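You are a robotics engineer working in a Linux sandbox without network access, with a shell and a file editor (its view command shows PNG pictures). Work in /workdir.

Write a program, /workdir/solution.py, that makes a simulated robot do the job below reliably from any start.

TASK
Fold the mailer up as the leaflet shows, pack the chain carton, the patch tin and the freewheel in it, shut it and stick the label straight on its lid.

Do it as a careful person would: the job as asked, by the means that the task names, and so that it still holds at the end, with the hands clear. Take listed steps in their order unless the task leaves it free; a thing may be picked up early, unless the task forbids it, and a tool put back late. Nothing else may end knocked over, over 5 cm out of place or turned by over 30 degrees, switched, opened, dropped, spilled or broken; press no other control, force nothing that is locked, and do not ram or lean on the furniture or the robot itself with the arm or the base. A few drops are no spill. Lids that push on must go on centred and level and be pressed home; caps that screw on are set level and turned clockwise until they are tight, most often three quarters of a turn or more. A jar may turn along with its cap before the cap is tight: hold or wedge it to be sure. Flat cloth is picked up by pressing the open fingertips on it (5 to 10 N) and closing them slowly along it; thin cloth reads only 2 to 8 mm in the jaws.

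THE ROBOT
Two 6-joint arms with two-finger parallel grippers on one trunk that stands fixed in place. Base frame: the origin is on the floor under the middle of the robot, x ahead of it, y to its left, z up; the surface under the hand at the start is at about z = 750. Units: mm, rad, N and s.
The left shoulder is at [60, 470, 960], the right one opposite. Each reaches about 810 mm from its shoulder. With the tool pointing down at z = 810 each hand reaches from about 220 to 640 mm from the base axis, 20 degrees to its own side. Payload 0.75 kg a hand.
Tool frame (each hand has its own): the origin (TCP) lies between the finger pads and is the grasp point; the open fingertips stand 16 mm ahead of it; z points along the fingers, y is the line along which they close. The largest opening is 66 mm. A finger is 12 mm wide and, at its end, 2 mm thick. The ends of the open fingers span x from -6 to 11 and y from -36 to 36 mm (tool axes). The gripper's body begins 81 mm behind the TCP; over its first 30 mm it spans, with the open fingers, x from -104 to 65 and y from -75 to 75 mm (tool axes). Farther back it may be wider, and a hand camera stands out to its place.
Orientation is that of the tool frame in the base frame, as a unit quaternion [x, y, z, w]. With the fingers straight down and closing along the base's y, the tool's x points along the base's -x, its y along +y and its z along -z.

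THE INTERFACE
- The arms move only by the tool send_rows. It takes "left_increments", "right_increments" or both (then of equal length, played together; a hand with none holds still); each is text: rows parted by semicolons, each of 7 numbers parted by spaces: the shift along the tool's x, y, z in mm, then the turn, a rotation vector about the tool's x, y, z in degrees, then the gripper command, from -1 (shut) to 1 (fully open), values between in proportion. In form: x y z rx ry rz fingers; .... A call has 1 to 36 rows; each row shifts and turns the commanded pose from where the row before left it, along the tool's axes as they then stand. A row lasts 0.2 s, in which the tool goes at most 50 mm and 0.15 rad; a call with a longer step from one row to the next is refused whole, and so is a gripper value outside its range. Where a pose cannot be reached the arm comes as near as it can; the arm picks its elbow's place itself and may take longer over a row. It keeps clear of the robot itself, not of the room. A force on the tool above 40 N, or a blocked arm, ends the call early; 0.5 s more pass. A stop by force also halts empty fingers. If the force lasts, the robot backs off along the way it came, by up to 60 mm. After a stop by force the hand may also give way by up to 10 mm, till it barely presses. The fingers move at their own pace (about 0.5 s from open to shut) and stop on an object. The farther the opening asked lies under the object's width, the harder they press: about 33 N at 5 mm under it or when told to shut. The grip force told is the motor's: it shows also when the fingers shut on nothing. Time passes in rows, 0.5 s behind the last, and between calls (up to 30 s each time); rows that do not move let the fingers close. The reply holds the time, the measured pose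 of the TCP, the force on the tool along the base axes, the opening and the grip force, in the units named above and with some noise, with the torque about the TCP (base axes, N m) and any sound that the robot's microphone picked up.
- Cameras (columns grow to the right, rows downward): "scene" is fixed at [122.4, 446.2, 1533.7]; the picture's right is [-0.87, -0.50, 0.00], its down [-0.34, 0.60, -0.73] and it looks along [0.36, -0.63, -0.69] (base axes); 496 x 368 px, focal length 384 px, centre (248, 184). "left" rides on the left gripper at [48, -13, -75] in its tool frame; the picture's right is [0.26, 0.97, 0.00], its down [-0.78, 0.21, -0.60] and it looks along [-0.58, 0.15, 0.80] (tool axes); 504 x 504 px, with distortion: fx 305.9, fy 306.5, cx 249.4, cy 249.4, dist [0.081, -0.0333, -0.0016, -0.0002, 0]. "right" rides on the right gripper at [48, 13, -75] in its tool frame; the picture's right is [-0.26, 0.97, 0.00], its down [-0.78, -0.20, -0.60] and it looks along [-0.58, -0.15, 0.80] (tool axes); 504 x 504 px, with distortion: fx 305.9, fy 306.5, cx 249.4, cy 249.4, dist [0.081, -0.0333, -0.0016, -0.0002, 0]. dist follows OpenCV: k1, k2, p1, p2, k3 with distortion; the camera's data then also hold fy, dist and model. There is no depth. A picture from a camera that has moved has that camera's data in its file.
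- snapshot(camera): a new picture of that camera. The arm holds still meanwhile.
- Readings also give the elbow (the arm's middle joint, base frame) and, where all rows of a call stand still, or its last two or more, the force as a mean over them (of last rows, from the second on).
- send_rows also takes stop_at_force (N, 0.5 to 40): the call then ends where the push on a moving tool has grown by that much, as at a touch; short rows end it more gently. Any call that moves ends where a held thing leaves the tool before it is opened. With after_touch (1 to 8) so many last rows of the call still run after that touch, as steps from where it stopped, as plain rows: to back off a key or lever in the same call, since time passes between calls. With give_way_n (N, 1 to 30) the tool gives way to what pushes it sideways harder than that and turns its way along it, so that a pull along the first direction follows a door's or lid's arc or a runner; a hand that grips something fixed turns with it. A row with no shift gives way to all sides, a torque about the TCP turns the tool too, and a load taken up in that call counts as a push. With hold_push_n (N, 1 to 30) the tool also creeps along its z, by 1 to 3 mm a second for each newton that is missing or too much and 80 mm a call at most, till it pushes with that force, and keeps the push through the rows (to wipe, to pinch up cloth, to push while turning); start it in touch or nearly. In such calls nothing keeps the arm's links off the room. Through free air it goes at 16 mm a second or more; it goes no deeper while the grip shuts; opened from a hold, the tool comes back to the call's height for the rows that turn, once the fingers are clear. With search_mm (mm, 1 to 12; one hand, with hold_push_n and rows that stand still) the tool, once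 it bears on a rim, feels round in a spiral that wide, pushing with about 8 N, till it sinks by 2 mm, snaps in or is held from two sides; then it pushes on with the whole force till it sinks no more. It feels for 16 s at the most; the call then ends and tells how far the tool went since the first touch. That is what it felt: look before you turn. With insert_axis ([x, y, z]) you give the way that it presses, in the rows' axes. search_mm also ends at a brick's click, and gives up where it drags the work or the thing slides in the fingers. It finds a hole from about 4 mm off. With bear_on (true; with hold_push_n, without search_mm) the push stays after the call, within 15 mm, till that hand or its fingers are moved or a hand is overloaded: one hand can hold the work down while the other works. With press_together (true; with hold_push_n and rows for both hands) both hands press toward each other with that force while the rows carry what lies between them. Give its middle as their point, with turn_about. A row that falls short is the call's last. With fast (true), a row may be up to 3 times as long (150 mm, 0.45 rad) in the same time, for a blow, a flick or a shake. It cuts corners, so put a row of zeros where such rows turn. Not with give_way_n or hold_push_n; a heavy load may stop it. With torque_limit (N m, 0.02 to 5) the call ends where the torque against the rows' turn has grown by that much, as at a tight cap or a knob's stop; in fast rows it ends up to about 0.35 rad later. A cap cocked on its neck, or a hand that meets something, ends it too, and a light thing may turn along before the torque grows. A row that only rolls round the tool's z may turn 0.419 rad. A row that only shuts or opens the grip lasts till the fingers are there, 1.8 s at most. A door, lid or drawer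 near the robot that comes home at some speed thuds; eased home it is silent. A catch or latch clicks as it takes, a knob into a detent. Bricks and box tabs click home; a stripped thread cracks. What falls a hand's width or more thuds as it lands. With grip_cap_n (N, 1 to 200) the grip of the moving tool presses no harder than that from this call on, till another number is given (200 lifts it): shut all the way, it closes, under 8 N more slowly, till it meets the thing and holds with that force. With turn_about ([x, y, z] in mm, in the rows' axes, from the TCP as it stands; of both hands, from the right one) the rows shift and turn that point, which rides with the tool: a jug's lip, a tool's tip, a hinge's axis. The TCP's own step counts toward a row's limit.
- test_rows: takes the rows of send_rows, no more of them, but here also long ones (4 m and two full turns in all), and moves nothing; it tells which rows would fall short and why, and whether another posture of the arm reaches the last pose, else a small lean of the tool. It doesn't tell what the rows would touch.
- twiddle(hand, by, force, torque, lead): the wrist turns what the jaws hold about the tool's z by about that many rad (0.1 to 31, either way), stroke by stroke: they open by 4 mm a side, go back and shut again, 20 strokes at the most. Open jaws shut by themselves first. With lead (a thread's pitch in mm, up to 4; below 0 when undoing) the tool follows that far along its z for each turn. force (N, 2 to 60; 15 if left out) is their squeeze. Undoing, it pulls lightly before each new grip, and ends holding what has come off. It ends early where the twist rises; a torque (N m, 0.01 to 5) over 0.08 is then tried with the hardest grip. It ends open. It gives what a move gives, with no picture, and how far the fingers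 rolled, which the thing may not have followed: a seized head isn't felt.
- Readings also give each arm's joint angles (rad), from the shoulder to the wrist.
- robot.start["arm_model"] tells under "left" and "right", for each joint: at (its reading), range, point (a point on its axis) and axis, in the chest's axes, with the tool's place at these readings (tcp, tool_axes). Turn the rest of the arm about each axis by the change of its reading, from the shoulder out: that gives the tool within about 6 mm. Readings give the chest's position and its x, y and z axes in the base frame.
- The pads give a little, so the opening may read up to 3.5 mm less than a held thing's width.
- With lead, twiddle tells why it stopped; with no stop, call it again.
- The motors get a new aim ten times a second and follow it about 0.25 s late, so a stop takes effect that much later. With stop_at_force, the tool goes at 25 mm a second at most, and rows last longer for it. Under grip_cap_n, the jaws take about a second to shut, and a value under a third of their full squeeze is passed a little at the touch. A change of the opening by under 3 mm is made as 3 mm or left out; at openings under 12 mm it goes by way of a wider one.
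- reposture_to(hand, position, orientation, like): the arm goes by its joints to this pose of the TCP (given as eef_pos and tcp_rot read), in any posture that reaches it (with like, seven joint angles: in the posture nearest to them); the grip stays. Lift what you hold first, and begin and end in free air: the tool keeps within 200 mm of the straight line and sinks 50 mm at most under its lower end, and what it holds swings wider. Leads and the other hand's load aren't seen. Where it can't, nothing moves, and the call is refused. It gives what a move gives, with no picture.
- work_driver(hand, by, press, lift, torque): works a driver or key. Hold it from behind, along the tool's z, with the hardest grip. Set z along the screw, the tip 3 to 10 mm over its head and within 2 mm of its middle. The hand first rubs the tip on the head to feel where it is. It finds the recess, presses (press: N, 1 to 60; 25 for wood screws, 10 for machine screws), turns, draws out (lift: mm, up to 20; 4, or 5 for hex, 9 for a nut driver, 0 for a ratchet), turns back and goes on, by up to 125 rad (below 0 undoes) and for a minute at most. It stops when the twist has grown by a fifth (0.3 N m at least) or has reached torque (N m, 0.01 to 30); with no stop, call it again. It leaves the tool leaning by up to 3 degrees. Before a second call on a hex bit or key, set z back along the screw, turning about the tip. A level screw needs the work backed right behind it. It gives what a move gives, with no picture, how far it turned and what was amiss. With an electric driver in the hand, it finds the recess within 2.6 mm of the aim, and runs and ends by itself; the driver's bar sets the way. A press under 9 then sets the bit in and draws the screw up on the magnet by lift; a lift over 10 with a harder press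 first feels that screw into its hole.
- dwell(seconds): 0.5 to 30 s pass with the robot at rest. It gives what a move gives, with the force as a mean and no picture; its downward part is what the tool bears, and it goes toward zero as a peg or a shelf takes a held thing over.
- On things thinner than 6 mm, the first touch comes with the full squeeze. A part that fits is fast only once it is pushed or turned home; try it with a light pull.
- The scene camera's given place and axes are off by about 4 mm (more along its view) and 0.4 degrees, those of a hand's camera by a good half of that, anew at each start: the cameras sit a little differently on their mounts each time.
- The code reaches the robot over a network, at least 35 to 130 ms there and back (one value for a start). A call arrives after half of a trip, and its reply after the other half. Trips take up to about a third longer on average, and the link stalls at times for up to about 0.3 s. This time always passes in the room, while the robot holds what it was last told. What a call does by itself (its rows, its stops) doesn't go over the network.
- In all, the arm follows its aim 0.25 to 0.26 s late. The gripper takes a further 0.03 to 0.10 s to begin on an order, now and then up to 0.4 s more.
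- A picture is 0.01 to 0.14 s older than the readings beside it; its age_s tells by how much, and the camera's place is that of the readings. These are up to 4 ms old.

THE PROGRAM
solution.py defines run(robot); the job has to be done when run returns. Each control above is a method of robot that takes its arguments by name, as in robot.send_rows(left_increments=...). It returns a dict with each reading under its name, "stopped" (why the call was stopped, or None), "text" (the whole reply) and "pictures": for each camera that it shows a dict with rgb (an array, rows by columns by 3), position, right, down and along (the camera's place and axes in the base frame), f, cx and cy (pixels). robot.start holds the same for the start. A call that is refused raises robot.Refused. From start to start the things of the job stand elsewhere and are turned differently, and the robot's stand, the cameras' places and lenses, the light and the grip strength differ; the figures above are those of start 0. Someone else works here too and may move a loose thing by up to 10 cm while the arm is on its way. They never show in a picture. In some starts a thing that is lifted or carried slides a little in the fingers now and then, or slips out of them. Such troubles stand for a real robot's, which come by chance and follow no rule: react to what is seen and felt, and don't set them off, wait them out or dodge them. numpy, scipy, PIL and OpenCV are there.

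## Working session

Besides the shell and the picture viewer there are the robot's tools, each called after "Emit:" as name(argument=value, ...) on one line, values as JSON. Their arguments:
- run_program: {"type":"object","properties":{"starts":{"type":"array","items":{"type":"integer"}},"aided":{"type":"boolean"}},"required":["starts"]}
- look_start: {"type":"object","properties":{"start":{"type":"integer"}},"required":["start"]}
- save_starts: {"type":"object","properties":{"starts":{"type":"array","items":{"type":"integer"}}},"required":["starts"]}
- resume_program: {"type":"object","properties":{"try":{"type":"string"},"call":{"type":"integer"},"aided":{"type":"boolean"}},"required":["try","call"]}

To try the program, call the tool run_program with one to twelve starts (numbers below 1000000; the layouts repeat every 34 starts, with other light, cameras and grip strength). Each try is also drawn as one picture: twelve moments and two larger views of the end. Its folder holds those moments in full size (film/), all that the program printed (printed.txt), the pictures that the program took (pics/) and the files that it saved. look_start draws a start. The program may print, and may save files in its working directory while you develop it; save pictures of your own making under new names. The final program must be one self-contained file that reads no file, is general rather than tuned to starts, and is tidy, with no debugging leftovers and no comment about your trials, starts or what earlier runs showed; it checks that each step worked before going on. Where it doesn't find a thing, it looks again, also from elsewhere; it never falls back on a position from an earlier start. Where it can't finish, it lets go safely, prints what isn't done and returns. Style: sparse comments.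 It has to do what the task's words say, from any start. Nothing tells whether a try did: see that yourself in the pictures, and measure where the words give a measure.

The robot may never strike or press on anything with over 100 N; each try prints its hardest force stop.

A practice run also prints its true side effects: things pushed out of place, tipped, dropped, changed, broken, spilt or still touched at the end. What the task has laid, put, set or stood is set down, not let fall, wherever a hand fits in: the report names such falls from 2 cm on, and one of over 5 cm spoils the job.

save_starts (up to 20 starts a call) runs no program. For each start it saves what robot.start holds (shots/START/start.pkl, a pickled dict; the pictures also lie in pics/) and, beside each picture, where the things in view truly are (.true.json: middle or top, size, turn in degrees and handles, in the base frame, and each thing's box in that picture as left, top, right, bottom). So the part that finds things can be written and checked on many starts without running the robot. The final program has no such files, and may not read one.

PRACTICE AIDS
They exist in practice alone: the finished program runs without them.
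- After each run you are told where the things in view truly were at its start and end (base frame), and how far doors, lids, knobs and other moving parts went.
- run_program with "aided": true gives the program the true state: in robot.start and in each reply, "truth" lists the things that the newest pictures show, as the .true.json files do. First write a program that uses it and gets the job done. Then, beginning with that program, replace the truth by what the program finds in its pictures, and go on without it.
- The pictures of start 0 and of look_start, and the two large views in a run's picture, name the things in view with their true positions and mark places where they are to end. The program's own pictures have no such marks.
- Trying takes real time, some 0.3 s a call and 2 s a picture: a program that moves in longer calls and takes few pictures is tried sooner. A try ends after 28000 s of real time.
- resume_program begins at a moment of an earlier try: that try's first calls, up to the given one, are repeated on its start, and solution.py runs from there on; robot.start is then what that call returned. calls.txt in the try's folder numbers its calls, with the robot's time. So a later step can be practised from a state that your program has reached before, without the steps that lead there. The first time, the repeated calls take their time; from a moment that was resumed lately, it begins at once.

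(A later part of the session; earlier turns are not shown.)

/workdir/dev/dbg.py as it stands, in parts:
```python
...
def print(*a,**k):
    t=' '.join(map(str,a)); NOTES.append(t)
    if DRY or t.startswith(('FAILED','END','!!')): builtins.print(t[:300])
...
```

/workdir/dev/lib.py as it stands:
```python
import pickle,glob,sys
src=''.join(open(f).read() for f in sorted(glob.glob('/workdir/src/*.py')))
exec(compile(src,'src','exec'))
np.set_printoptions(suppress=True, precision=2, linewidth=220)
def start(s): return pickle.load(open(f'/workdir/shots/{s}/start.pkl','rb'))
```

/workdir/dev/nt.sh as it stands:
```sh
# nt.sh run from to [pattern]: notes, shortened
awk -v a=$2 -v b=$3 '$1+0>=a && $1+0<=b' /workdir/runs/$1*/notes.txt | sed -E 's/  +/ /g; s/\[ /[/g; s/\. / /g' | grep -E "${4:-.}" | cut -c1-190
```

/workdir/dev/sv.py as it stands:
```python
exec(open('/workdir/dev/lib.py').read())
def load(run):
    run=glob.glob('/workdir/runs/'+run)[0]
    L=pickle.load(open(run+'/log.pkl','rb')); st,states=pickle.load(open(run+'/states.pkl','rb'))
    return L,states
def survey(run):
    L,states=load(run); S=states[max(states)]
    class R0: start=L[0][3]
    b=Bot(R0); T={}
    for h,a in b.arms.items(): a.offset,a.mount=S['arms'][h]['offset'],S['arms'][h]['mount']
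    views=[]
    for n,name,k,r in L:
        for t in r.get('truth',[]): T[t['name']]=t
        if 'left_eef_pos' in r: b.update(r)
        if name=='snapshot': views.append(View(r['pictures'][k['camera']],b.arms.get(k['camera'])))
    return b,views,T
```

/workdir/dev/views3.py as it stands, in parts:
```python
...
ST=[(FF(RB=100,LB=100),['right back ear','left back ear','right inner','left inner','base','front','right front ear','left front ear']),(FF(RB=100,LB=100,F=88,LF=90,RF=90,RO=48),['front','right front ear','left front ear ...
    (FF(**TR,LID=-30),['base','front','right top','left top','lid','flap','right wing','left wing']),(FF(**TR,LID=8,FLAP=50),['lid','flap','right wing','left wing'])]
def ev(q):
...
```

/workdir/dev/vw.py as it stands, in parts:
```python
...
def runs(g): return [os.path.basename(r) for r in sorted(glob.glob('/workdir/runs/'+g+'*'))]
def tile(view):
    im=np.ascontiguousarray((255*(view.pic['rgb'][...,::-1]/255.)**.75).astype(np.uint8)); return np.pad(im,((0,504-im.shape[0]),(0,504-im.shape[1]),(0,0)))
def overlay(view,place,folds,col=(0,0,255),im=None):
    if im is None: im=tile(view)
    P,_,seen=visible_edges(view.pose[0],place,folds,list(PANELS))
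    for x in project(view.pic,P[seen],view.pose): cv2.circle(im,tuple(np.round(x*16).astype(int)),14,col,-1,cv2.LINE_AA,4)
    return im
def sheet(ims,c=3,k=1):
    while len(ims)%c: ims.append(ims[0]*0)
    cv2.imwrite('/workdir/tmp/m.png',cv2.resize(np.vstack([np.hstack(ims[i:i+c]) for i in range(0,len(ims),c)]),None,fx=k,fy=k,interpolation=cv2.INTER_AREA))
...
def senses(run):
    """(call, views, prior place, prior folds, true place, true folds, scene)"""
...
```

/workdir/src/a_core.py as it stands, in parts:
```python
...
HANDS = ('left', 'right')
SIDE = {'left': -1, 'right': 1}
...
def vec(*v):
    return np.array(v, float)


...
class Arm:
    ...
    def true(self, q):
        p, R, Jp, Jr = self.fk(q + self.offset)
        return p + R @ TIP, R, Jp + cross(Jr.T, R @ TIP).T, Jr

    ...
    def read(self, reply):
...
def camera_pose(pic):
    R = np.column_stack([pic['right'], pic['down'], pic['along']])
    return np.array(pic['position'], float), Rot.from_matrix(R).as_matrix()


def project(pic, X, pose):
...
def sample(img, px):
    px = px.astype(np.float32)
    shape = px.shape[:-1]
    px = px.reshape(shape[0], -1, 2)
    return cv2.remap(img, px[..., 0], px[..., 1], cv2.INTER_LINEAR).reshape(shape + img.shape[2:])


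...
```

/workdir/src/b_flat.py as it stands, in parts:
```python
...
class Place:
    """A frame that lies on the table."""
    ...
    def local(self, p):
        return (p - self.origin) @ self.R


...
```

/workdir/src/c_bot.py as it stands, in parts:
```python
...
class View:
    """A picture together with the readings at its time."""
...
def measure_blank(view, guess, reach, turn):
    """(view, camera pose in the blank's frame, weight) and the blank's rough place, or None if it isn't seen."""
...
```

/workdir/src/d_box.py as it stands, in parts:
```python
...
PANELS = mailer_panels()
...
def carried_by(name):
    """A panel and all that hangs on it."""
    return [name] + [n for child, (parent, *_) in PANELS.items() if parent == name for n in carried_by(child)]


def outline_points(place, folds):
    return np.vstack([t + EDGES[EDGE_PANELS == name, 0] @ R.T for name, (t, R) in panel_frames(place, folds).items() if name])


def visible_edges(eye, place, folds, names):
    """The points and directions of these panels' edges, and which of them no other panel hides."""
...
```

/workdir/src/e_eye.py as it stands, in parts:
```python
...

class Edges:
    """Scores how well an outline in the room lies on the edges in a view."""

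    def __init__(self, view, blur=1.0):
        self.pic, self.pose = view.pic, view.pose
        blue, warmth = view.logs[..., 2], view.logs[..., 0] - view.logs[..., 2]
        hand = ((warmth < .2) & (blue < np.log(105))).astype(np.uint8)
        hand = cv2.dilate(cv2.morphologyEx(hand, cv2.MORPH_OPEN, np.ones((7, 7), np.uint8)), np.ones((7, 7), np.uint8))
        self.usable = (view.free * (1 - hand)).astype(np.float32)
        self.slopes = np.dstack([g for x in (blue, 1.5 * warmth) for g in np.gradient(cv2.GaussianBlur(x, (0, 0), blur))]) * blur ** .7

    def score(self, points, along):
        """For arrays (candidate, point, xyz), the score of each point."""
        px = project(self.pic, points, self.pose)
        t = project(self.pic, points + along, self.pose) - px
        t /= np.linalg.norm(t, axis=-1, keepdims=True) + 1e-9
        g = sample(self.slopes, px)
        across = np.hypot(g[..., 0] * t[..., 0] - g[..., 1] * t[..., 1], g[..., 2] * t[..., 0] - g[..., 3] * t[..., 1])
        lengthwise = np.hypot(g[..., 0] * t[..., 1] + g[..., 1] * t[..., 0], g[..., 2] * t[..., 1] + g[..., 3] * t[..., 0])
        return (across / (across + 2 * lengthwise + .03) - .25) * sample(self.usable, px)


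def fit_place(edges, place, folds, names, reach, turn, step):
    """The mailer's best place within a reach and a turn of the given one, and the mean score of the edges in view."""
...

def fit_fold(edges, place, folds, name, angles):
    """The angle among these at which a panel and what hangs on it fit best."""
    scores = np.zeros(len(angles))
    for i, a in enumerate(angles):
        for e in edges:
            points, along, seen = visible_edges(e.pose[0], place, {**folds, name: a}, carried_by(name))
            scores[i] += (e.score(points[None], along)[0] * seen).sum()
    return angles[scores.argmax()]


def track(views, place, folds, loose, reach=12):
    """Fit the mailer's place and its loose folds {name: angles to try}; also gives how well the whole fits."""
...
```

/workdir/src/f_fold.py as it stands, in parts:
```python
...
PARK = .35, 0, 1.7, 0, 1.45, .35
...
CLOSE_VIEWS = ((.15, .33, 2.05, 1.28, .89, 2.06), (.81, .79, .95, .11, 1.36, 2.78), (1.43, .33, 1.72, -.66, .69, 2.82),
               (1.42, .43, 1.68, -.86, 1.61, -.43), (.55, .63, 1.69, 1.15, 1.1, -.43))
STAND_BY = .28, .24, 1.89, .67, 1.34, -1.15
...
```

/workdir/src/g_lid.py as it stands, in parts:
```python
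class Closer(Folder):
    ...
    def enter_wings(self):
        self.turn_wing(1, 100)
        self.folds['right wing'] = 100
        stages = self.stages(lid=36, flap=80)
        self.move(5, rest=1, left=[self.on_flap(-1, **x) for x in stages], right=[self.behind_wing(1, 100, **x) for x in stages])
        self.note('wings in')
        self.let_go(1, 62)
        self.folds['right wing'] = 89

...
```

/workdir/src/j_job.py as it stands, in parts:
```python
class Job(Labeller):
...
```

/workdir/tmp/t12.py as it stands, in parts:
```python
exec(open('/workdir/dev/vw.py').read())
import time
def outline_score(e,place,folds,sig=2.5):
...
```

```bash
cd /workdir && cat > tmp/t13.py <<'E'
__name__='x'; exec(open('/workdir/tmp/t12.py').read())
ims=[]
for r in runs('096'):
    S=senses(r)
    if len(S)<4: continue
    n,views,pl,f,tp,tf,scene=S[3]
    p,fo,sc=track(views,pl,f,{'front':np.array([f['front']])}); fo=dict(f); fo['right front ear']=-25
    o=''
    for blur in (1,1.5):
        E=[Edges(v,blur) for v in views]
        A=range(40,106,3); B=range(-40,11,5)
        sc=np.array([[outline_score(E[0],p,{**fo,'front':a,'left front ear':b}) for b in B] for a in A])
        i,j=np.unravel_index(sc.argmax(),sc.shape); o+=' F%d E%d '%(A[i],B[j])+' '.join('%d'%x for x in (sc.max(1)-sc.max()))
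    print(r[9:],'%d'%tf['front'],o)
    if r[14:] in ('14','10','1'): ims.append(tile(views[0])[40:340,60:360]); ims.append(overlay(views[0],p,{**fo,'front':A[i],'left front ear':B[j]})[40:340,60:360])
sheet(ims[::2]+ims[1::2],3,1.4)
E
python tmp/t13.py
```

```text
1 91  F91 E-15 -19 -17 -17 -18 -18 -14 -14 -16 -15 -14 -12 -13 -13 -11 -10 -6 -1 0 -5 -11 -13 -11 F91 E-15 -19 -17 -18 -19 -18 -15 -15 -18 -15 -15 -12 -13 -13 -11 -9 -5 -2 0 -5 -11 -12 -11
10 86  F58 E-15 -26 -25 -25 -24 -16 -4 0 -4 -8 -11 -16 -15 -16 -15 -15 -11 -7 -12 -13 -15 -14 -10 F58 E-25 -27 -26 -26 -23 -11 -3 0 -4 -6 -11 -17 -15 -17 -17 -15 -13 -8 -13 -12 -15 -14 -9
11 92  F94 E-20 -23 -23 -20 -20 -22 -20 -19 -18 -21 -18 -20 -19 -19 -21 -15 -11 -7 0 0 -17 -17 -13 F91 E-20 -25 -24 -22 -23 -25 -22 -22 -22 -24 -21 -22 -22 -21 -23 -16 -12 -8 0 -1 -16 -19 -14
13 91  F88 E-10 -14 -14 -13 -16 -14 -14 -16 -15 -15 -10 -11 -12 -14 -9 -7 -2 0 -1 -11 -9 -10 -13 F88 E-5 -15 -16 -14 -16 -15 -14 -16 -15 -15 -10 -10 -13 -16 -8 -7 -3 0 -2 -10 -9 -7 -10
14 91  F61 E-20 -24 -23 -22 -22 -20 -15 -5 0 -2 -8 -12 -14 -15 -16 -18 -13 -7 -4 -2 -14 -16 -16 F61 E-20 -24 -23 -22 -22 -20 -11 -3 0 -1 -6 -11 -14 -15 -16 -16 -11 -7 -4 -2 -14 -16 -16
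2 89  F91 E-5 -20 -21 -22 -19 -21 -22 -20 -20 -20 -18 -18 -19 -21 -18 -18 -8 -7 0 -10 -13 -12 -15 F91 E-5 -18 -20 -20 -19 -20 -21 -18 -19 -18 -17 -16 -17 -20 -17 -16 -7 -6 0 -9 -10 -8 -10
3 90  F91 E-10 -15 -17 -18 -17 -14 -16 -15 -13 -9 -13 -14 -11 -13 -11 -10 -5 -3 0 -6 -13 -12 -10 F91 E-15 -14 -15 -16 -16 -14 -14 -14 -12 -9 -12 -13 -10 -12 -10 -9 -4 -2 0 -3 -11 -10 -8
4 89  F91 E-5 -19 -18 -18 -16 -17 -15 -18 -16 -13 -15 -14 -16 -14 -12 -12 -8 -7 0 -7 -11 -11 -9 F91 E-5 -18 -18 -18 -16 -16 -15 -17 -15 -12 -14 -14 -15 -14 -11 -11 -8 -9 0 -5 -10 -10 -7
5 67  F67 E-10 -19 -17 -16 -16 -16 -13 -10 -8 -1 0 -9 -16 -18 -20 -19 -20 -20 -19 -15 -14 -19 -12 F67 E-10 -19 -18 -17 -16 -14 -12 -11 -5 0 0 -8 -15 -17 -18 -17 -20 -20 -17 -14 -12 -18 -11
8 90  F91 E-10 -22 -21 -19 -15 -17 -20 -14 -18 -17 -16 -14 -15 -11 -13 -13 -7 -3 0 -7 -15 -14 -12 F88 E-10 -19 -18 -15 -12 -14 -17 -11 -14 -15 -13 -11 -12 -8 -10 -10 -3 0 -1 -3 -12 -11 -7
9 89  F91 E-5 -18 -18 -16 -16 -17 -15 -15 -16 -15 -12 -16 -12 -12 -9 -8 -3 -6 0 -5 -13 -8 -5 F91 E-5 -19 -19 -17 -18 -18 -17 -17 -18 -16 -13 -17 -14 -14 -11 -9 -5 -9 0 -5 -12 -8 -6Traceback (most recent call last):
  File "/workdir/tmp/t13.py", line 16, in <module>
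    sheet(ims[::2]+ims[1::2],3,1.4)
    ~~~~~^^^^^^^^^^^^^^^^^^^^^^^^^^
  File "<string>", line 26, in sheet
    return _nx.concatenate(arrs, 0, dtype=dtype, casting=casting)
           ~~~~~~~~~~~~~~~^^^^^^^^^^^^^^^^^^^^^^^^^^^^^^^^^^^^^^^
ValueError: need at least one array to concatenate
```

View /workdir/tmp/m.png

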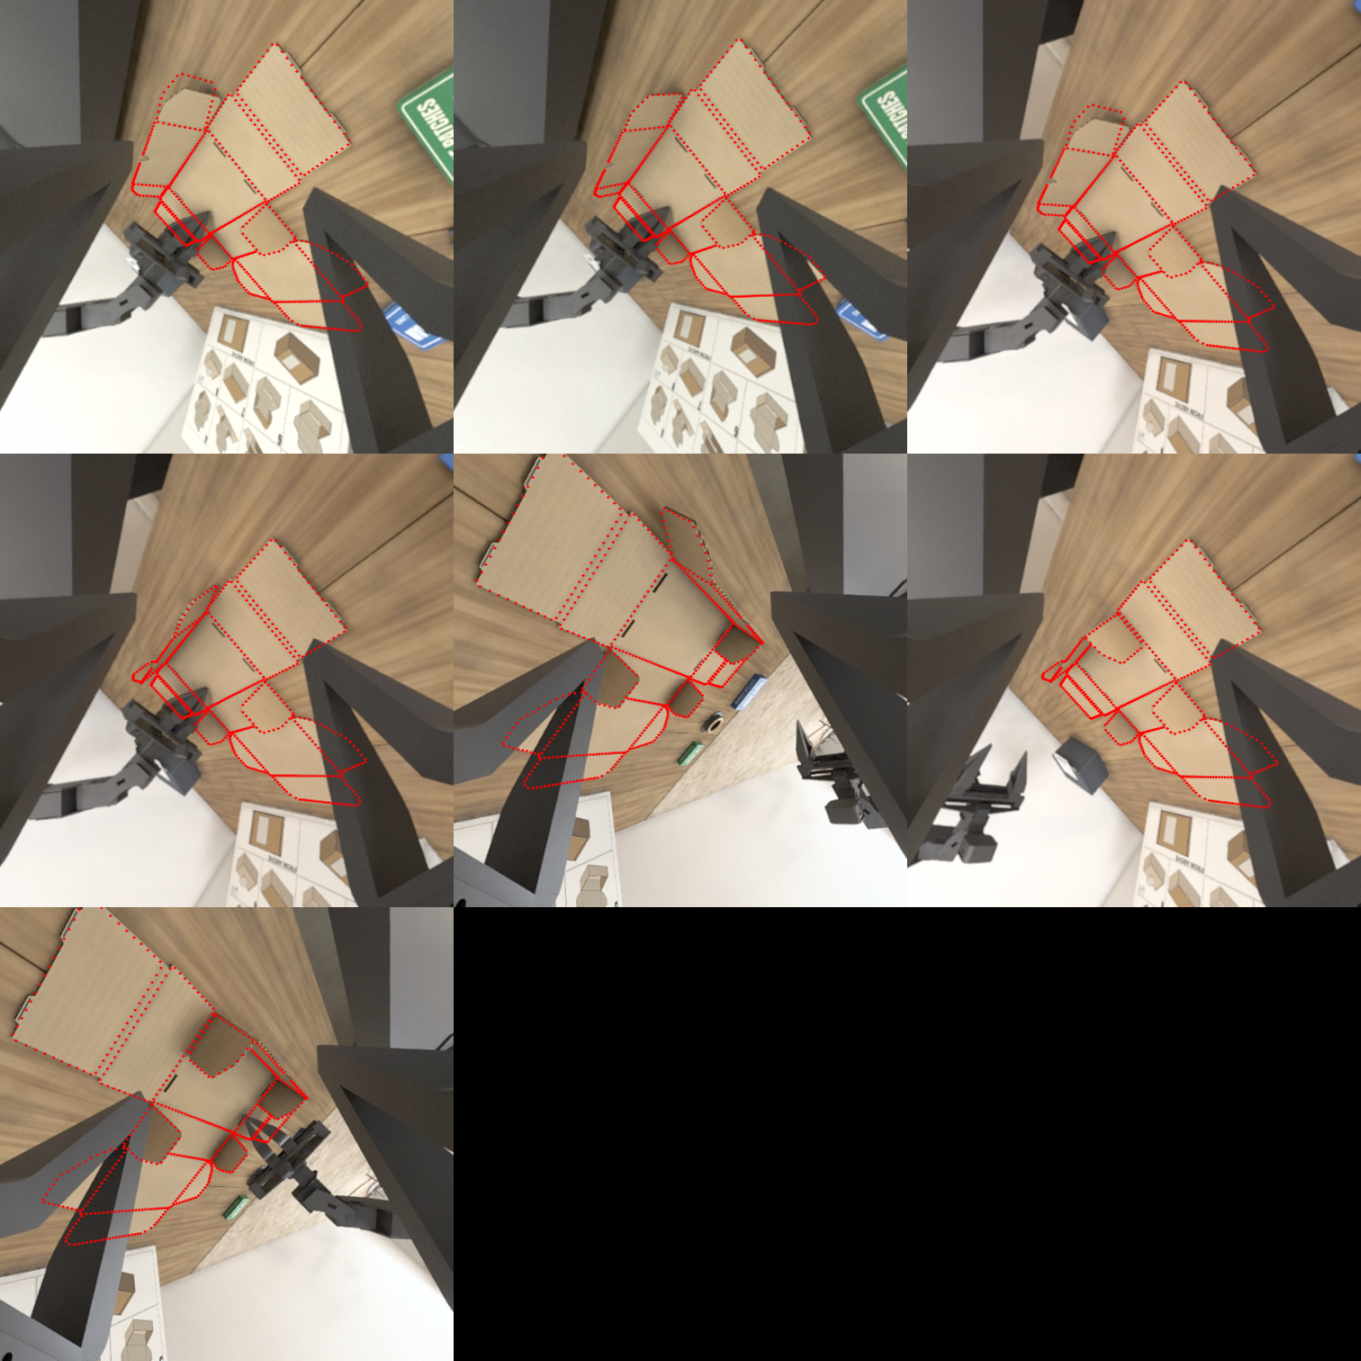

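```bash
cd /workdir && cat > tmp/t13.py <<'E'
__name__='x'; exec(open('/workdir/tmp/t12.py').read())
ims=[]
class SV(View):
    pose=None
for r in runs('096'):
    S=senses(r)
    if len(S)<4: continue
    L,states=load(r); st=L[0][3]; m=[t for t in st['truth'] if t['name']=='mailer'][0]
    d=states[max(states)]['V']['d']; box=Place(*(vec(*m['centre'][:2],np.radians(m['yaw']))+d))
    f0=measure_blank(View(st['pictures']['scene']),box,30,6)
    if not f0: print(r,'no scene'); continue
    c,C=f0[0][1]; pose=box(c),box.R@C
    n,views,pl,f,tp,tf,scene=S[3]
    sv=SV(scene.pic); sv.pose=pose
    p,fo,sc=track(views,pl,f,{'front':np.array([f['front']])}); fo=dict(f); fo['right front ear']=-25
    o=''
    for v,blur in ((views[0],2.5),(sv,1)):
        E=Edges(v,blur)
        A=range(40,106,3); B=range(-40,11,5)
        sc=np.array([[outline_score(E,p,{**fo,'front':a,'left front ear':b}) for b in B] for a in A])
        i,j=np.unravel_index(sc.argmax(),sc.shape); o+=' F%d E%d '%(A[i],B[j])+' '.join('%d'%x for x in (sc.max(1)-sc.max()))
    print(r[9:],'%d'%tf['front'],np.round(pose[0]-camera_pose(scene.pic)[0]),o)
    if r[9:] in ('14','10','1'): ims.append(tile(views[0])[40:340,60:360]); ims.append(cv2.resize(overlay(sv,p,{**fo,'front':A[i],'left front ear':B[j]})[130:330,150:350],(300,300)))
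sheet(ims[::2]+ims[1::2],3,1.4)
E
python tmp/t13.py
```

```text
1 91 [-4. -2. -4.]  F91 E-15 -17 -16 -18 -19 -17 -15 -14 -16 -13 -13 -13 -12 -11 -9 -6 -4 -2 0 -1 -8 -7 -6 F91 E-10 -10 -9 -9 -10 -9 -7 -6 -8 -9 -9 -9 -6 -5 -8 -8 -8 -1 0 0 -7 -11 -11
096_start10 no scene
11 92 [-13.  -5.  -9.]  F91 E-20 -26 -24 -24 -26 -26 -25 -24 -23 -24 -23 -24 -23 -21 -20 -16 -11 -5 0 -4 -13 -18 -13 F91 E-20 -13 -10 -9 -10 -12 -8 -6 -10 -14 -12 -10 -11 -14 -15 -13 -10 -2 0 0 -6 -14 -16
13 91 [-4.  1.  3.]  F88 E-15 -16 -18 -17 -17 -15 -14 -14 -14 -12 -9 -9 -12 -13 -7 -6 -1 0 -2 -6 -6 -1 -3 F91 E-15 -13 -14 -12 -13 -12 -12 -12 -14 -14 -15 -15 -13 -12 -11 -12 -10 -5 0 0 -5 -13 -15
096_start14 no scene
2 89 [ 3.  4. -1.]  F91 E-5 -17 -19 -19 -18 -19 -18 -15 -15 -15 -15 -14 -14 -15 -13 -12 -3 -2 0 -4 -5 -1 -2 F94 E0 -5 -5 -5 -4 -4 -4 -3 -3 -2 -3 -4 -4 -4 -4 -4 -2 -2 0 0 -1 -3 -4
3 90 [-4.  2. -6.]  F91 E-5 -15 -15 -14 -15 -14 -14 -16 -14 -11 -13 -14 -11 -12 -11 -8 -4 -3 0 -1 -7 -7 -6 F88 E-10 -11 -10 -12 -11 -7 -5 -6 -7 -4 -4 -6 -8 -8 -10 -6 -3 0 -4 -11 -8 -7 -7
4 89 [-46. -12.   7.]  F94 E-5 -19 -19 -18 -16 -16 -15 -15 -13 -12 -13 -12 -11 -10 -9 -8 -5 -5 -1 0 -6 -6 -3 F91 E-10 -2 -2 -2 -2 -2 -2 -3 -3 -2 -2 -2 -2 -2 -2 0 0 0 0 0 0 0 -1
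5 67 [-3. -4. -3.]  F64 E-5 -21 -19 -17 -15 -12 -12 -11 -2 0 -1 -6 -14 -15 -17 -18 -20 -18 -14 -11 -9 -15 -11 F64 E-5 -2 0 -3 -3 -3 -5 -6 -1 0 -4 -12 -14 -17 -17 -17 -18 -19 -20 -22 -23 -23 -25
8 90 [10.  9. -4.]  F88 E-10 -17 -16 -14 -14 -17 -17 -14 -14 -15 -12 -11 -12 -9 -9 -6 -2 0 0 -1 -9 -8 -3 F94 E-5 -10 -13 -10 -8 -8 -9 -8 -8 -8 -9 -9 -10 -10 -9 -10 -9 -5 0 0 -2 -6 -9
9 89 [-18.  -6.   7.]  F91 E-5 -17 -17 -18 -18 -18 -17 -16 -16 -14 -12 -15 -15 -12 -9 -7 -5 -5 0 -2 -9 -5 -3 F88 E-10 -12 -11 -9 -12 -12 -13 -9 -8 -12 -14 -15 -14 -13 -10 -5 -1 0 -3 -11 -16 -17 -18
```

```bash
cd /workdir && cat > tmp/t14.py <<'E'
exec(open('/workdir/dev/lib.py').read())
class R0: start=start(0)
b=Job(R0); b.box=Place(355,-25,-np.pi/2)
for h in HANDS:
  a=b.arms[h]; s=SIDE[h]
  for q in (STAND_BY,(.43,.14,1.94,1.16,.68,2.26),(.59,-.12,1.96,.72,1.21,0),PARK)+CLOSE_VIEWS:
    p,R=a.true(vec(*q))[:2]; c=p+R@a.eye[0]; C=R@a.eye[1]
    v=View(R0.start['pictures'][h],a); v.q=vec(*q); v.width=66
    o=''
    for folds in ({'front':90,'left front ear':-15,'right front ear':-25},{'front':90,'back':90,'left outer':90,'right outer':90,'left top':90,'right top':90,'left inner':90,'right inner':90}):
        P=outline_points(b.box,folds); px=project(v.pic,P,v.pose); o+=' %.2f'%(sample(v.free,px[None])>0).mean()
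    print(h,q,'tip',b.box.local(p).round(),'cam',b.box.local(c).round(),(C[:,2]@b.box.R).round(2),o)
E
python tmp/t14.py
```

```text
left (0.28, 0.24, 1.89, 0.67, 1.34, -1.15) tip [-280.   -8.  161.] cam [-360.   -5.  222.] [ 0.86  0.1  -0.51]  0.87 1.00
left (0.43, 0.14, 1.94, 1.16, 0.68, 2.26) tip [-180.   96.  226.] cam [-247.  113.  299.] [ 0.59 -0.32 -0.74]  0.87 0.97
left (0.59, -0.12, 1.96, 0.72, 1.21, 0) tip [-194.  -86.  269.] cam [-254. -111.  346.] [ 0.57  0.41 -0.71]  0.91 0.97
left (0.35, 0, 1.7, 0, 1.45, 0.35) tip [-373.   34.  256.] cam [-360.   -9.  346.] [-0.16  0.57 -0.81]  0.03 0.00
left (0.15, 0.33, 2.05, 1.28, 0.89, 2.06) tip [-273.  100.  128.] cam [-346.  130.  190.] [ 0.65 -0.46 -0.6 ]  0.73 0.79
left (0.81, 0.79, 0.95, 0.11, 1.36, 2.78) tip [-69.  76. 114.] cam [-44. 110. 206.] [-0.38 -0.42 -0.83]  0.35 0.36
left (1.43, 0.33, 1.72, -0.66, 0.69, 2.82) tip [   9. -142.  163.] cam [  14. -200.  246.] [-0.22  0.6  -0.77]  0.77 0.84
left (1.42, 0.43, 1.68, -0.86, 1.61, -0.43) tip [-169.  -79.  191.] cam [-161. -144.  268.] [ 0.08  0.58 -0.81]  0.56 0.56
left (0.55, 0.63, 1.69, 1.15, 1.1, -0.43) tip [-105.    4.   89.] cam [-178.   -6.  158.] [ 0.69  0.27 -0.67]  0.72 0.67
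right (0.28, 0.24, 1.89, 0.67, 1.34, -1.15) tip [230.  -8. 161.] cam [310.  -5. 223.] [-0.86  0.1  -0.51]  0.78 0.98
right (0.43, 0.14, 1.94, 1.16, 0.68, 2.26) tip [130.  96. 226.] cam [198. 113. 300.] [-0.59 -0.33 -0.74]  0.78 0.98
right (0.59, -0.12, 1.96, 0.72, 1.21, 0) tip [144. -86. 269.] cam [ 204. -111.  347.] [-0.57  0.41 -0.71]  0.80 0.88
right (0.35, 0, 1.7, 0, 1.45, 0.35) tip [323.  34. 256.] cam [310.  -9. 347.] [ 0.15  0.57 -0.81]  0.10 0.02
right (0.15, 0.33, 2.05, 1.28, 0.89, 2.06) tip [223. 100. 128.] cam [297. 130. 191.] [-0.65 -0.46 -0.6 ]  0.74 0.79
right (0.81, 0.79, 0.95, 0.11, 1.36, 2.78) tip [ 19.  76. 114.] cam [ -6. 110. 207.] [ 0.38 -0.42 -0.83]  0.40 0.53
right (1.43, 0.33, 1.72, -0.66, 0.69, 2.82) tip [ -59. -142.  163.] cam [ -64. -200.  247.] [ 0.22  0.6  -0.77]  0.82 0.81
right (1.42, 0.43, 1.68, -0.86, 1.61, -0.43) tip [119. -79. 191.] cam [ 111. -145.  268.] [-0.08  0.58 -0.81]  0.70 0.76
right (0.55, 0.63, 1.69, 1.15, 1.1, -0.43) tip [55.  3. 89.] cam [129.  -6. 159.] [-0.69  0.27 -0.67]  0.58 0.52
```

```bash
cd /workdir && cat > dev/forces.py <<'E'
# forces.py runglob thr: calls whose end force passes thr, with the next note
import sys,glob,pickle,numpy as np,collections
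out=collections.defaultdict(list)
for run in sorted(glob.glob('/workdir/runs/'+sys.argv[1]+'*')):
    L=pickle.load(open(run+'/log.pkl','rb')); notes=[(int(l.split()[0]),l.split()[1]) for l in open(run+'/notes.txt') if l.split() and l.split()[0].isdigit()]
    for n,name,k,r in L:
        if name!='send_rows': continue
        for h in ('left','right'):
            f=np.linalg.norm(r[h+'_force'])
            if f>float(sys.argv[2]): out[next((t for m,t in notes if m>=n),'end'),h[0],h+'_increments' in k].append(int(f))
for k,v in out.items(): print(k,len(v),sorted(v)[-8:])
E
python dev/forces.py 096 27; grep -h closed runs/096*/notes.txt | sed -E 's/  +/ /g; s/\[ /[/g' | awk '{print}' | grep -oE "(r|l) \[-?[0-9]+|F\[[^]]*\] w[0-9]+" | paste - - | awk '{printf "%s%s %s %s;", $1,$2,$3,$6} END{print ""}' | cut -c1-2200
```

```text
('end', 'r', True) 3 [36, 37, 37]
('push', 'r', True) 12 [31, 32, 33, 33, 34, 36, 36, 37]
('push', 'l', True) 11 [29, 30, 30, 31, 32, 35, 35, 37]
('over', 'l', True) 1 [27]
('closed', 'l', True) 7 [27, 28, 28, 29, 29, 29, 30]
('curl', 'l', True) 1 [27]
r[120 F[19 w51;r[119 F[15 w50;l[-119 F[-20 w53;l[-120 F[-20 w49;l[-118 F[-17 w54;l[-117 F[-15 w54;r[121 F[17 w49;r[119 F[17 w49;l[-119 F[-18 w52;l[-118 F[-15 w49;l[-117 F[-16 w60;l[-119 F[-19 w54;r[199 F[13 w49;l[-198 F[-15 w52;r[119 F[16 w51;r[118 F[13 w48;l[-118 F[-19 w52;l[-117 F[-18 w49;l[-117 F[-12 w55;l[-118 F[-16 w52;r[117 F[17 w52;r[116 F[17 w50;l[-120 F[-18 w51;l[-119 F[-18 w51;l[-121 F[-22 w49;l[-118 F[-15 w51;r[198 F[15 w50;l[-200 F[-14 w49;r[119 F[17 w51;r[119 F[18 w48;l[-120 F[-19 w53;l[-119 F[-11 w50;l[-123 F[-23 w49;l[-119 F[-18 w55;r[120 F[18 w50;r[118 F[16 w48;l[-120 F[-18 w51;l[-119 F[-17 w52;l[-122 F[-25 w49;l[-119 F[-20 w53;r[196 F[13 w53;r[119 F[12 w51;r[118 F[15 w48;l[-120 F[-18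 w54;l[-118 F[-17 w54;l[-120 F[-22 w53;l[-118 F[-18 w54;r[197 F[11 w53;l[-194 F[-10 w49;r[120 F[13 w52;r[119 F[16 w50;l[-120 F[-20 w54;l[-119 F[-19 w53;l[-120 F[-20 w57;l[-120 F[-20 w55;r[196 F[12 w53;l[-199 F[-13 w53;r[120 F[19 w51;r[119 F[12 w49;l[-120 F[-19 w52;l[-120 F[-20 w48;l[-119 F[-20 w56;l[-121 F[-21 w50;r[121 F[17 w49;r[120 F[17 w48;l[-119 F[-18 w51;l[-118 F[-18 w49;l[-121 F[-25 w51;r[119 F[15 w50;r[117 F[14 w50;l[-120 F[-21 w53;l[-120 F[-19 w50;l[-118 F[-18 w56;l[-119 F[-19 w51;r[198 F[17 w51;l[-196 F[-11 w48;r[120 F[15 w50;r[119 F[15 w48;l[-120 F[-20 w52;l[-118 F[-17 w51;l[-119 F[-21 w52;l[-119 F[-21 w50;r[197 F[11 w52;l[-199 F[-17 w51;
```

```bash
cd /workdir && python - <<'E'
import pickle,glob,re,numpy as np
for run in sorted(glob.glob('runs/096*')):
    L=pickle.load(open(run+'/log.pkl','rb')); notes={int(l.split()[0]):l.split()[1] for l in open(run+'/notes.txt') if l.split() and l.split()[0].isdigit()}
    o=''
    for n,name,k,r in L:
        c=''.join(re.findall(r'heard:.*',r.get('text','')))
        t=notes.get(n,'')
        h='left' if 'left_increments' in k else 'right'
        if t in ('squeezed','low','push'): o+=' '+t[0]+('%d'%np.linalg.norm(r[h+'_force']) if t=='push' else '')
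        if c: o+='['+('C'*c.count('click') or c[7:30])+('' if t in ('squeezed','low','push') else ' %d'%n)+']'
    print(run[14:],o)
E
sh dev/nt.sh 096_start8 195 300 '==' | cut -c1-150; sh dev/nt.sh 096_start10 195 445 '==' | cut -c1-110
```

```text
1 
10  s l l p32 p28[CC] s l l p32[CC] p28
11 
13  s l l p34 p33[CC] s l l p31 p24[CC]
14 
2 
3  s l l p36[CC] p30 s l l p35[CC] p29
4  s l l p30[CC] p29 s l l p30[CC] p29
5 
6 
8  s l l p37[CC] p31 s l l[CC] p37 p30
9  s l l p36[CC] p33 s l l p35[CC] p28
198 == t561 s0.18 err [-0.5 0 0.3] | [369 -31 751 y-91 t0] FW89 LBE102 LFE91 RBE100 
211 == t602 s0.21 err [-1 -1.5 0.3] | [369 -30 752 y-91 t0] LFE91 RBE100 RFE92 RIW9 ROW48 
230 == t667 s0.21 err [0.5 2.5 1.3] | [372 -29 752 y-91 t0] BW82 FW88 LBE89 LFE90 RIW9 
253 == t737 s0.20 err [-1 2 0.5] | [369 -26 752 y-91 t0] BW90 FW88 LFE88 RBE90 RFE90 RIW93 ROW90 RWT88 
265 == t774 s0.16 err [0.5 -3 0.3] | [369 -28 751 y-91 t0] BW90 FW88 LIW4 RBE90 RFE90 RIW93 ROW90 RWT88 
281 == t833 s0.20 err [-1 0 -0.3] LI+7 | [371 -30 751 y-91 t0] BW89 FW89 LIW86 RBE90 RFE90 RIW92 ROW90 RWT88 
294 == t864 s0.21 err [-1.5 -1 0.5] LT-7 | [373 -30 751 y-92 t0] LOW90 LWT93 RBE90 RFE90 RIW92 ROW90 RWT88 
198 == t528 s0.19 err [0 0 0.3] RF+11 | [360 -20 752 y-91 t0] LBE102 LFE92 RBE102 RFE-11 
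208 == t570 s0.20 err [0.5 -1 0 ] | [362 -21 751 y-90 t0] FW87 LBE102 LFE92 RBE102 
221 == t612 s0.19 err [-2 -2 -0.3] RI-9 | [362 -20 752 y-90 t0] LBE102 LFE92 RBE102 RFE91 RIW15 ROW50 RWT2 
240 == t675 s0.12 err [2 3.5 4.8] RI-9 | [363 -21 752 y-90 t1] BW79 FW85 LBE87 LFE91 RIW15 
264 == t744 s0.19 err [-0.5 -1.5 0.3] | [364 -18 753 y-87 t1] BW86 FW88 LFE88 RBE90 RFE90 RIW98 ROW90 RWT82 
276 == t780 s0.18 err [1 2 -1.5] | [365 -21 751 y-86 t0] BW86 FW88 LIW3 RBE90 RFE90 RIW98 ROW90 RWT82 
292 == t837 s0.20 err [-1 1 -0.3] | [365 -19 752 y-86 t0] BW89 FW89 LIW92 RBE90 RFE90 RIW98 ROW90 RWT82 
305 == t868 s0.20 err [1 -1 0.5] | [365 -19 751 y-86 t0] LBE90 LIW92 LOW90 LWT87 RBE90 RFE90 RIW98 ROW90 RWT81
337 == t938 s0.22 err [2.5 -1.5 0.3] | [364 -19 751 y-86 t0] LBE90 LIW92 LOW90 LWT87 RBE90 RFE90 RIW98 ROW90 R
360 == t991 s0.23 err [2.5 -1 0.5] | [364 -19 751 y-86 t0] LBE90 LIW92 LOW90 LWT87 RBE90 RFE90 RIW98 ROW90 RWT
390 == t1056 s0.22 err [3 -1 0.5] | [364 -19 751 y-86 t0] LBE90 LIW92 LOW90 LWT87 RBE90 RFE90 RIW98 ROW90 RWT8
397 == t1071 s0.20 err [2 -1 -0.5] | [365 -18 751 y-85 t0] BW90 FW89 L10 RBE90 RFE90 RIW98 ROW90 RWT81 TF48 
407 == t1104 s0.24 err [-0.5 0.5 0 ] LW-7 | [368 -18 752 y-85 t1] BW91 FW90 LLW98 LWT87 L11 RFE90 RIW98 ROW90 
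415 == t1120 s0.27 err [1 -1.5 0 ] LW-7 | [368 -18 751 y-85 t0] BW90 FW90 LBE90 LFE90 LIW92 LLW98 LOW90 LWT87 
439 == t1180 s0.22 err [2.5 -0.5 1 ] LW-7 | [369 -22 751 y-85 t0] BW91 FW89 LIW92 LLW97 LOW90 LWT87 L91 RIW95 
```

```bash
cd /workdir && python - <<'E'
p='src/e_eye.py'; s=open(p).read()
a=s.index('def fit_fold(')
s=s[:a]+'''def outline_score(edges, place, folds):
    """How much of the mailer's outline shows in the views; lines that fall together in a picture count once."""
    total = 0
    for e in edges:
        points, along, seen = visible_edges(e.pose[0], place, folds, PANELS)
        points, along = np.vstack([(points + along * d)[seen] for d in (-2, 0, 2)]), np.vstack([along[seen]] * 3)
        _, cell, count = np.unique(project(e.pic, points, e.pose) // 3 @ [1, 20000], return_inverse=True, return_counts=True)
        total += (e.score(points[None], along)[0] / count[cell]).sum()
    return total


def track(views, place, folds, loose, reach):
    """Fit the mailer's place and its loose folds, starting from what is expected; also gives how well the whole fits."""
    coarse, rough, fine = ([Edges(view, blur) for view in views] for blur in (4, 2, 1))
    firm = [name for name in PANELS if not any(name in carried_by(other) for other in loose)]
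    if reach > 12:
        place = fit_place(coarse, place, folds, firm, reach, 30, 6)[0]
    place = fit_place(rough, place, folds, firm, 12, 6, 3)[0]
    place = fit_place(fine, place, folds, firm, 3, 1.5, 1)[0]
    found = dict(folds)
    for edges in (rough, rough, fine):
        for name in filter(loose.__contains__, PANELS):
            angles = found[name] + np.arange(-3, 4) if edges is fine else np.arange(*FOLD_RANGES[name.split()[-1]], 3)
            found[name] = max(angles, key=lambda a: outline_score(edges, place, {**found, name: a}) - min(abs(a - folds[name]) / 5, 4))
    place, score = fit_place(fine, place, found, PANELS, 2, 1, .5)
    return place, found, score
'''
s=s.replace('''class Edges:''','''FOLD_RANGES = {'front': (0, 104), 'back': (0, 100), 'lid': (-51, 94), 'flap': (-15, 121), 'ear': (-45, 130), 'outer': (0, 91), 'wing': (-15, 130)}


class Edges:''')
open(p,'w').write(s)
E
cat > tmp/t15.py <<'E'
exec(open('/workdir/dev/vw.py').read())
import time
LO={6:['right outer'],7:['back','lid'],8:['back','lid'],9:['left outer','back','lid'],10:['back','lid'],11:['lid','flap'],12:['lid','flap'],14:['lid','flap'],15:['lid','flap'],16:['lid','flap','left wing'],17:['lid','flap','right wing'],18:['lid','flap','left wing','right wing']}
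for r in [x for x in runs('096') if x[9:] in '3 4 8 10 13 9'.split()][int(sys.argv[1])::2]:
    S=senses(r); o=''; t0=time.time()
    for i,(n,views,pl,f,tp,tf,scene) in enumerate(S):
        if i not in LO: continue
        p,fo,sc=track(views,pl,f,LO[i],12); e=(p.xyt-tp.xyt)*[1,1,57.3]
        o+='\n  %d %.2f %s '%(i,sc,e.round(1))+' '.join('%s%d/%s'%(k,fo[k],'%d'%tf[k] if k in tf else '?') for k in LO[i])
    print(r[9:],'%.0fs'%(time.time()-t0),o.replace('\n  ',' | ').replace('  ',' ').replace('[ ','[').replace('outer','o').replace('wing','w').replace('left ','L').replace('right ','R'))
E
export OMP_NUM_THREADS=1 OPENBLAS_NUM_THREADS=1; (timeout 570 python tmp/t15.py 0 > tmp/o1 & timeout 570 python tmp/t15.py 1 > tmp/o2; wait); cat tmp/o1 tmp/o2
```

```text
10 14s  | 6 0.19 [-2. -2. -0.3] Ro51/49 | 7 0.20 [-3. -1.5 0.3] back78/78 lid0/0 | 8 0.19 [0. -1.5 0.5] back85/85 lid-3/0 | 9 0.16 [1.  2. -1.3] Lo27/? back87/86 lid-2/0 | 10 0.20 [0.5 2. -0.5] back90/89 lid-2/0 | 11 0.20 [1. -1.  0.5] lid-33/? flap6/? | 12 0.22 [2.5 -1.5 0.5] lid-32/-29 flap2/? | 14 0.22 [3. -1.  0.5] lid-33/-29 flap2/? | 15 0.21 [0.5 0. -0.5] lid7/10 flap51/48 | 16 0.26 [0. 0.5 0.3] lid14/11 flap43/45 Lw103/97 | 17 0.27 [-0.5 -1.5 0. ] lid15/13 flap47/43 Rw-1/0 | 18 0.22 [-1.5 -1. -0.5] lid93/91 flap24/88 Lw84/97 Rw81/89
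3 13s  | 6 0.19 [0.5 -2. -0.5] Ro50/48 | 7 0.25 [1.5 0. 0.3] back87/84 lid-2/0 | 8 0.19 [0.  4. -0.5] back90/90 lid-1/-1 | 9 0.15 [2.  2.5 -1. ] Lo26/? back90/90 lid1/-1 | 10 0.19 [0.5 0. -0.3] back87/89 lid3/0 | 11 0.23 [-0.5 -0.5 -0. ] lid-30/? flap-1/? | 12 0.23 [-0.5 -1. -0. ] lid-30/-32 flap0/? | 14 0.22 [0.5 -0.5 0.3] lid-30/-32 flap-4/? | 15 0.15 [1. -0.5 -0.3] lid10/5 flap49/49 | 16 0.16 [1.5 -3.  0.5] lid12/6 flap46/46 Lw96/98 | 17 0.25 [-0.5 0.5 -0.8] lid12/8 flap42/41 Rw-3/-1 | 18 0.23 [-0.5 0. -0.8] lid93/91 flap70/88 Lw90/98 Rw81/89
8 11s  | 6 0.21 [-1. -2.  0.3] Ro51/48 | 7 0.23 [0. -1.  0.5] back81/82 lid2/0 | 8 0.20 [-1.  2.  0.5] back87/90 lid3/-1 | 9 0.15 [0. -1.5 0.3] Lo24/? back87/89 lid3/-1 | 10 0.20 [-1.  0. -0.3] back86/89 lid4/0 | 11 0.21 [-1.5 -1.  0.5] lid-30/? flap-1/? | 12 0.21 [-1.5 -0.5 0.3] lid-30/? flap-1/? | 14 0.20 [-1.  0.5 -0.3] lid-30/? flap-5/? | 15 0.17 [1. -3.5 0.5] lid6/2 flap49/51 | 16 0.20 [1. -3.5 1.3] lid7/3 flap50/49 Lw93/101 | 17 0.25 [2. -0.5 0.5] lid3/4 flap55/49 Rw0/-1
13 14s  | 6 0.22 [0.5 -2. -0.3] Ro50/48 | 7 0.23 [-1. -1.5 0. ] back87/87 lid0/0 | 8 0.22 [-1. -3. 0.] back87/90 lid3/-1 | 9 0.17 [0. -1. -0.3] Lo22/? back88/90 lid2/-1 | 10 0.21 [-0.5 -2. -0.3] back87/89 lid3/-1 | 11 0.24 [-0.5 -0.5 0.3] lid-30/? flap1/? | 12 0.25 [0. 0. 0.3] lid-30/? flap-2/? | 14 0.23 [0. -1. -0.3] lid-32/? flap1/? | 15 0.17 [0. -2.5 -0.8] lid13/11 flap47/43 | 16 0.19 [-0.5 -2. -0.8] lid11/11 flap43/41 Lw104/97 | 17 0.26 [2. -0.5 0.5] lid14/13 flap42/39 Rw-3/-1 | 18 0.25 [0. -0.5 0.5] lid93/91 flap78/88 Lw81/97 Rw81/89
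4 14s  | 6 0.21 [0.5 -2. -0.5] Ro50/48 | 7 0.25 [0. -3. 0.] back86/87 lid3/0 | 8 0.21 [0. -2. -0.3] back86/89 lid3/-1 | 9 0.16 [0. 1. -1.] Lo25/? back87/89 lid3/-1 | 10 0.19 [1. -0.5 -0.3] back86/89 lid3/0 | 11 0.23 [0.5 -1. -0.5] lid-30/? flap-2/? | 12 0.23 [1. -0.5 -0.5] lid-30/? flap-2/? | 14 0.22 [0.5 -0.5 -0.5] lid-30/-32 flap-1/? | 15 0.16 [1. -3.5 0. ] lid8/2 flap52/51 | 16 0.18 [1. -3. 0.] lid9/3 flap51/49 Lw99/101 | 17 0.26 [2.5 -0.5 -0.3] lid5/4 flap54/50 Rw0/0 | 18 0.26 [1. 0. -1.] lid92/91 flap77/88 Lw81/100 Rw84/89
9 6s  | 6 0.19 [1. -2. -0.8] Ro49/48 | 7 0.26 [-0.5 -1.  0. ] back83/83 lid1/0 | 8 0.18 [-0.5 -0.5 -1. ] back87/89 lid1/0 | 9 0.16 [-0.5 4.5 -0.8] Lo52/? back91/89 lid-4/0 | 10 0.17 [0.  0.5 -0.8] back87/89 lid3/0 | 11 0.21 [0. 0. 0.] lid-30/? flap-2/? | 12 0.22 [-1. -1.  0.3] lid-30/? flap-2/?
```

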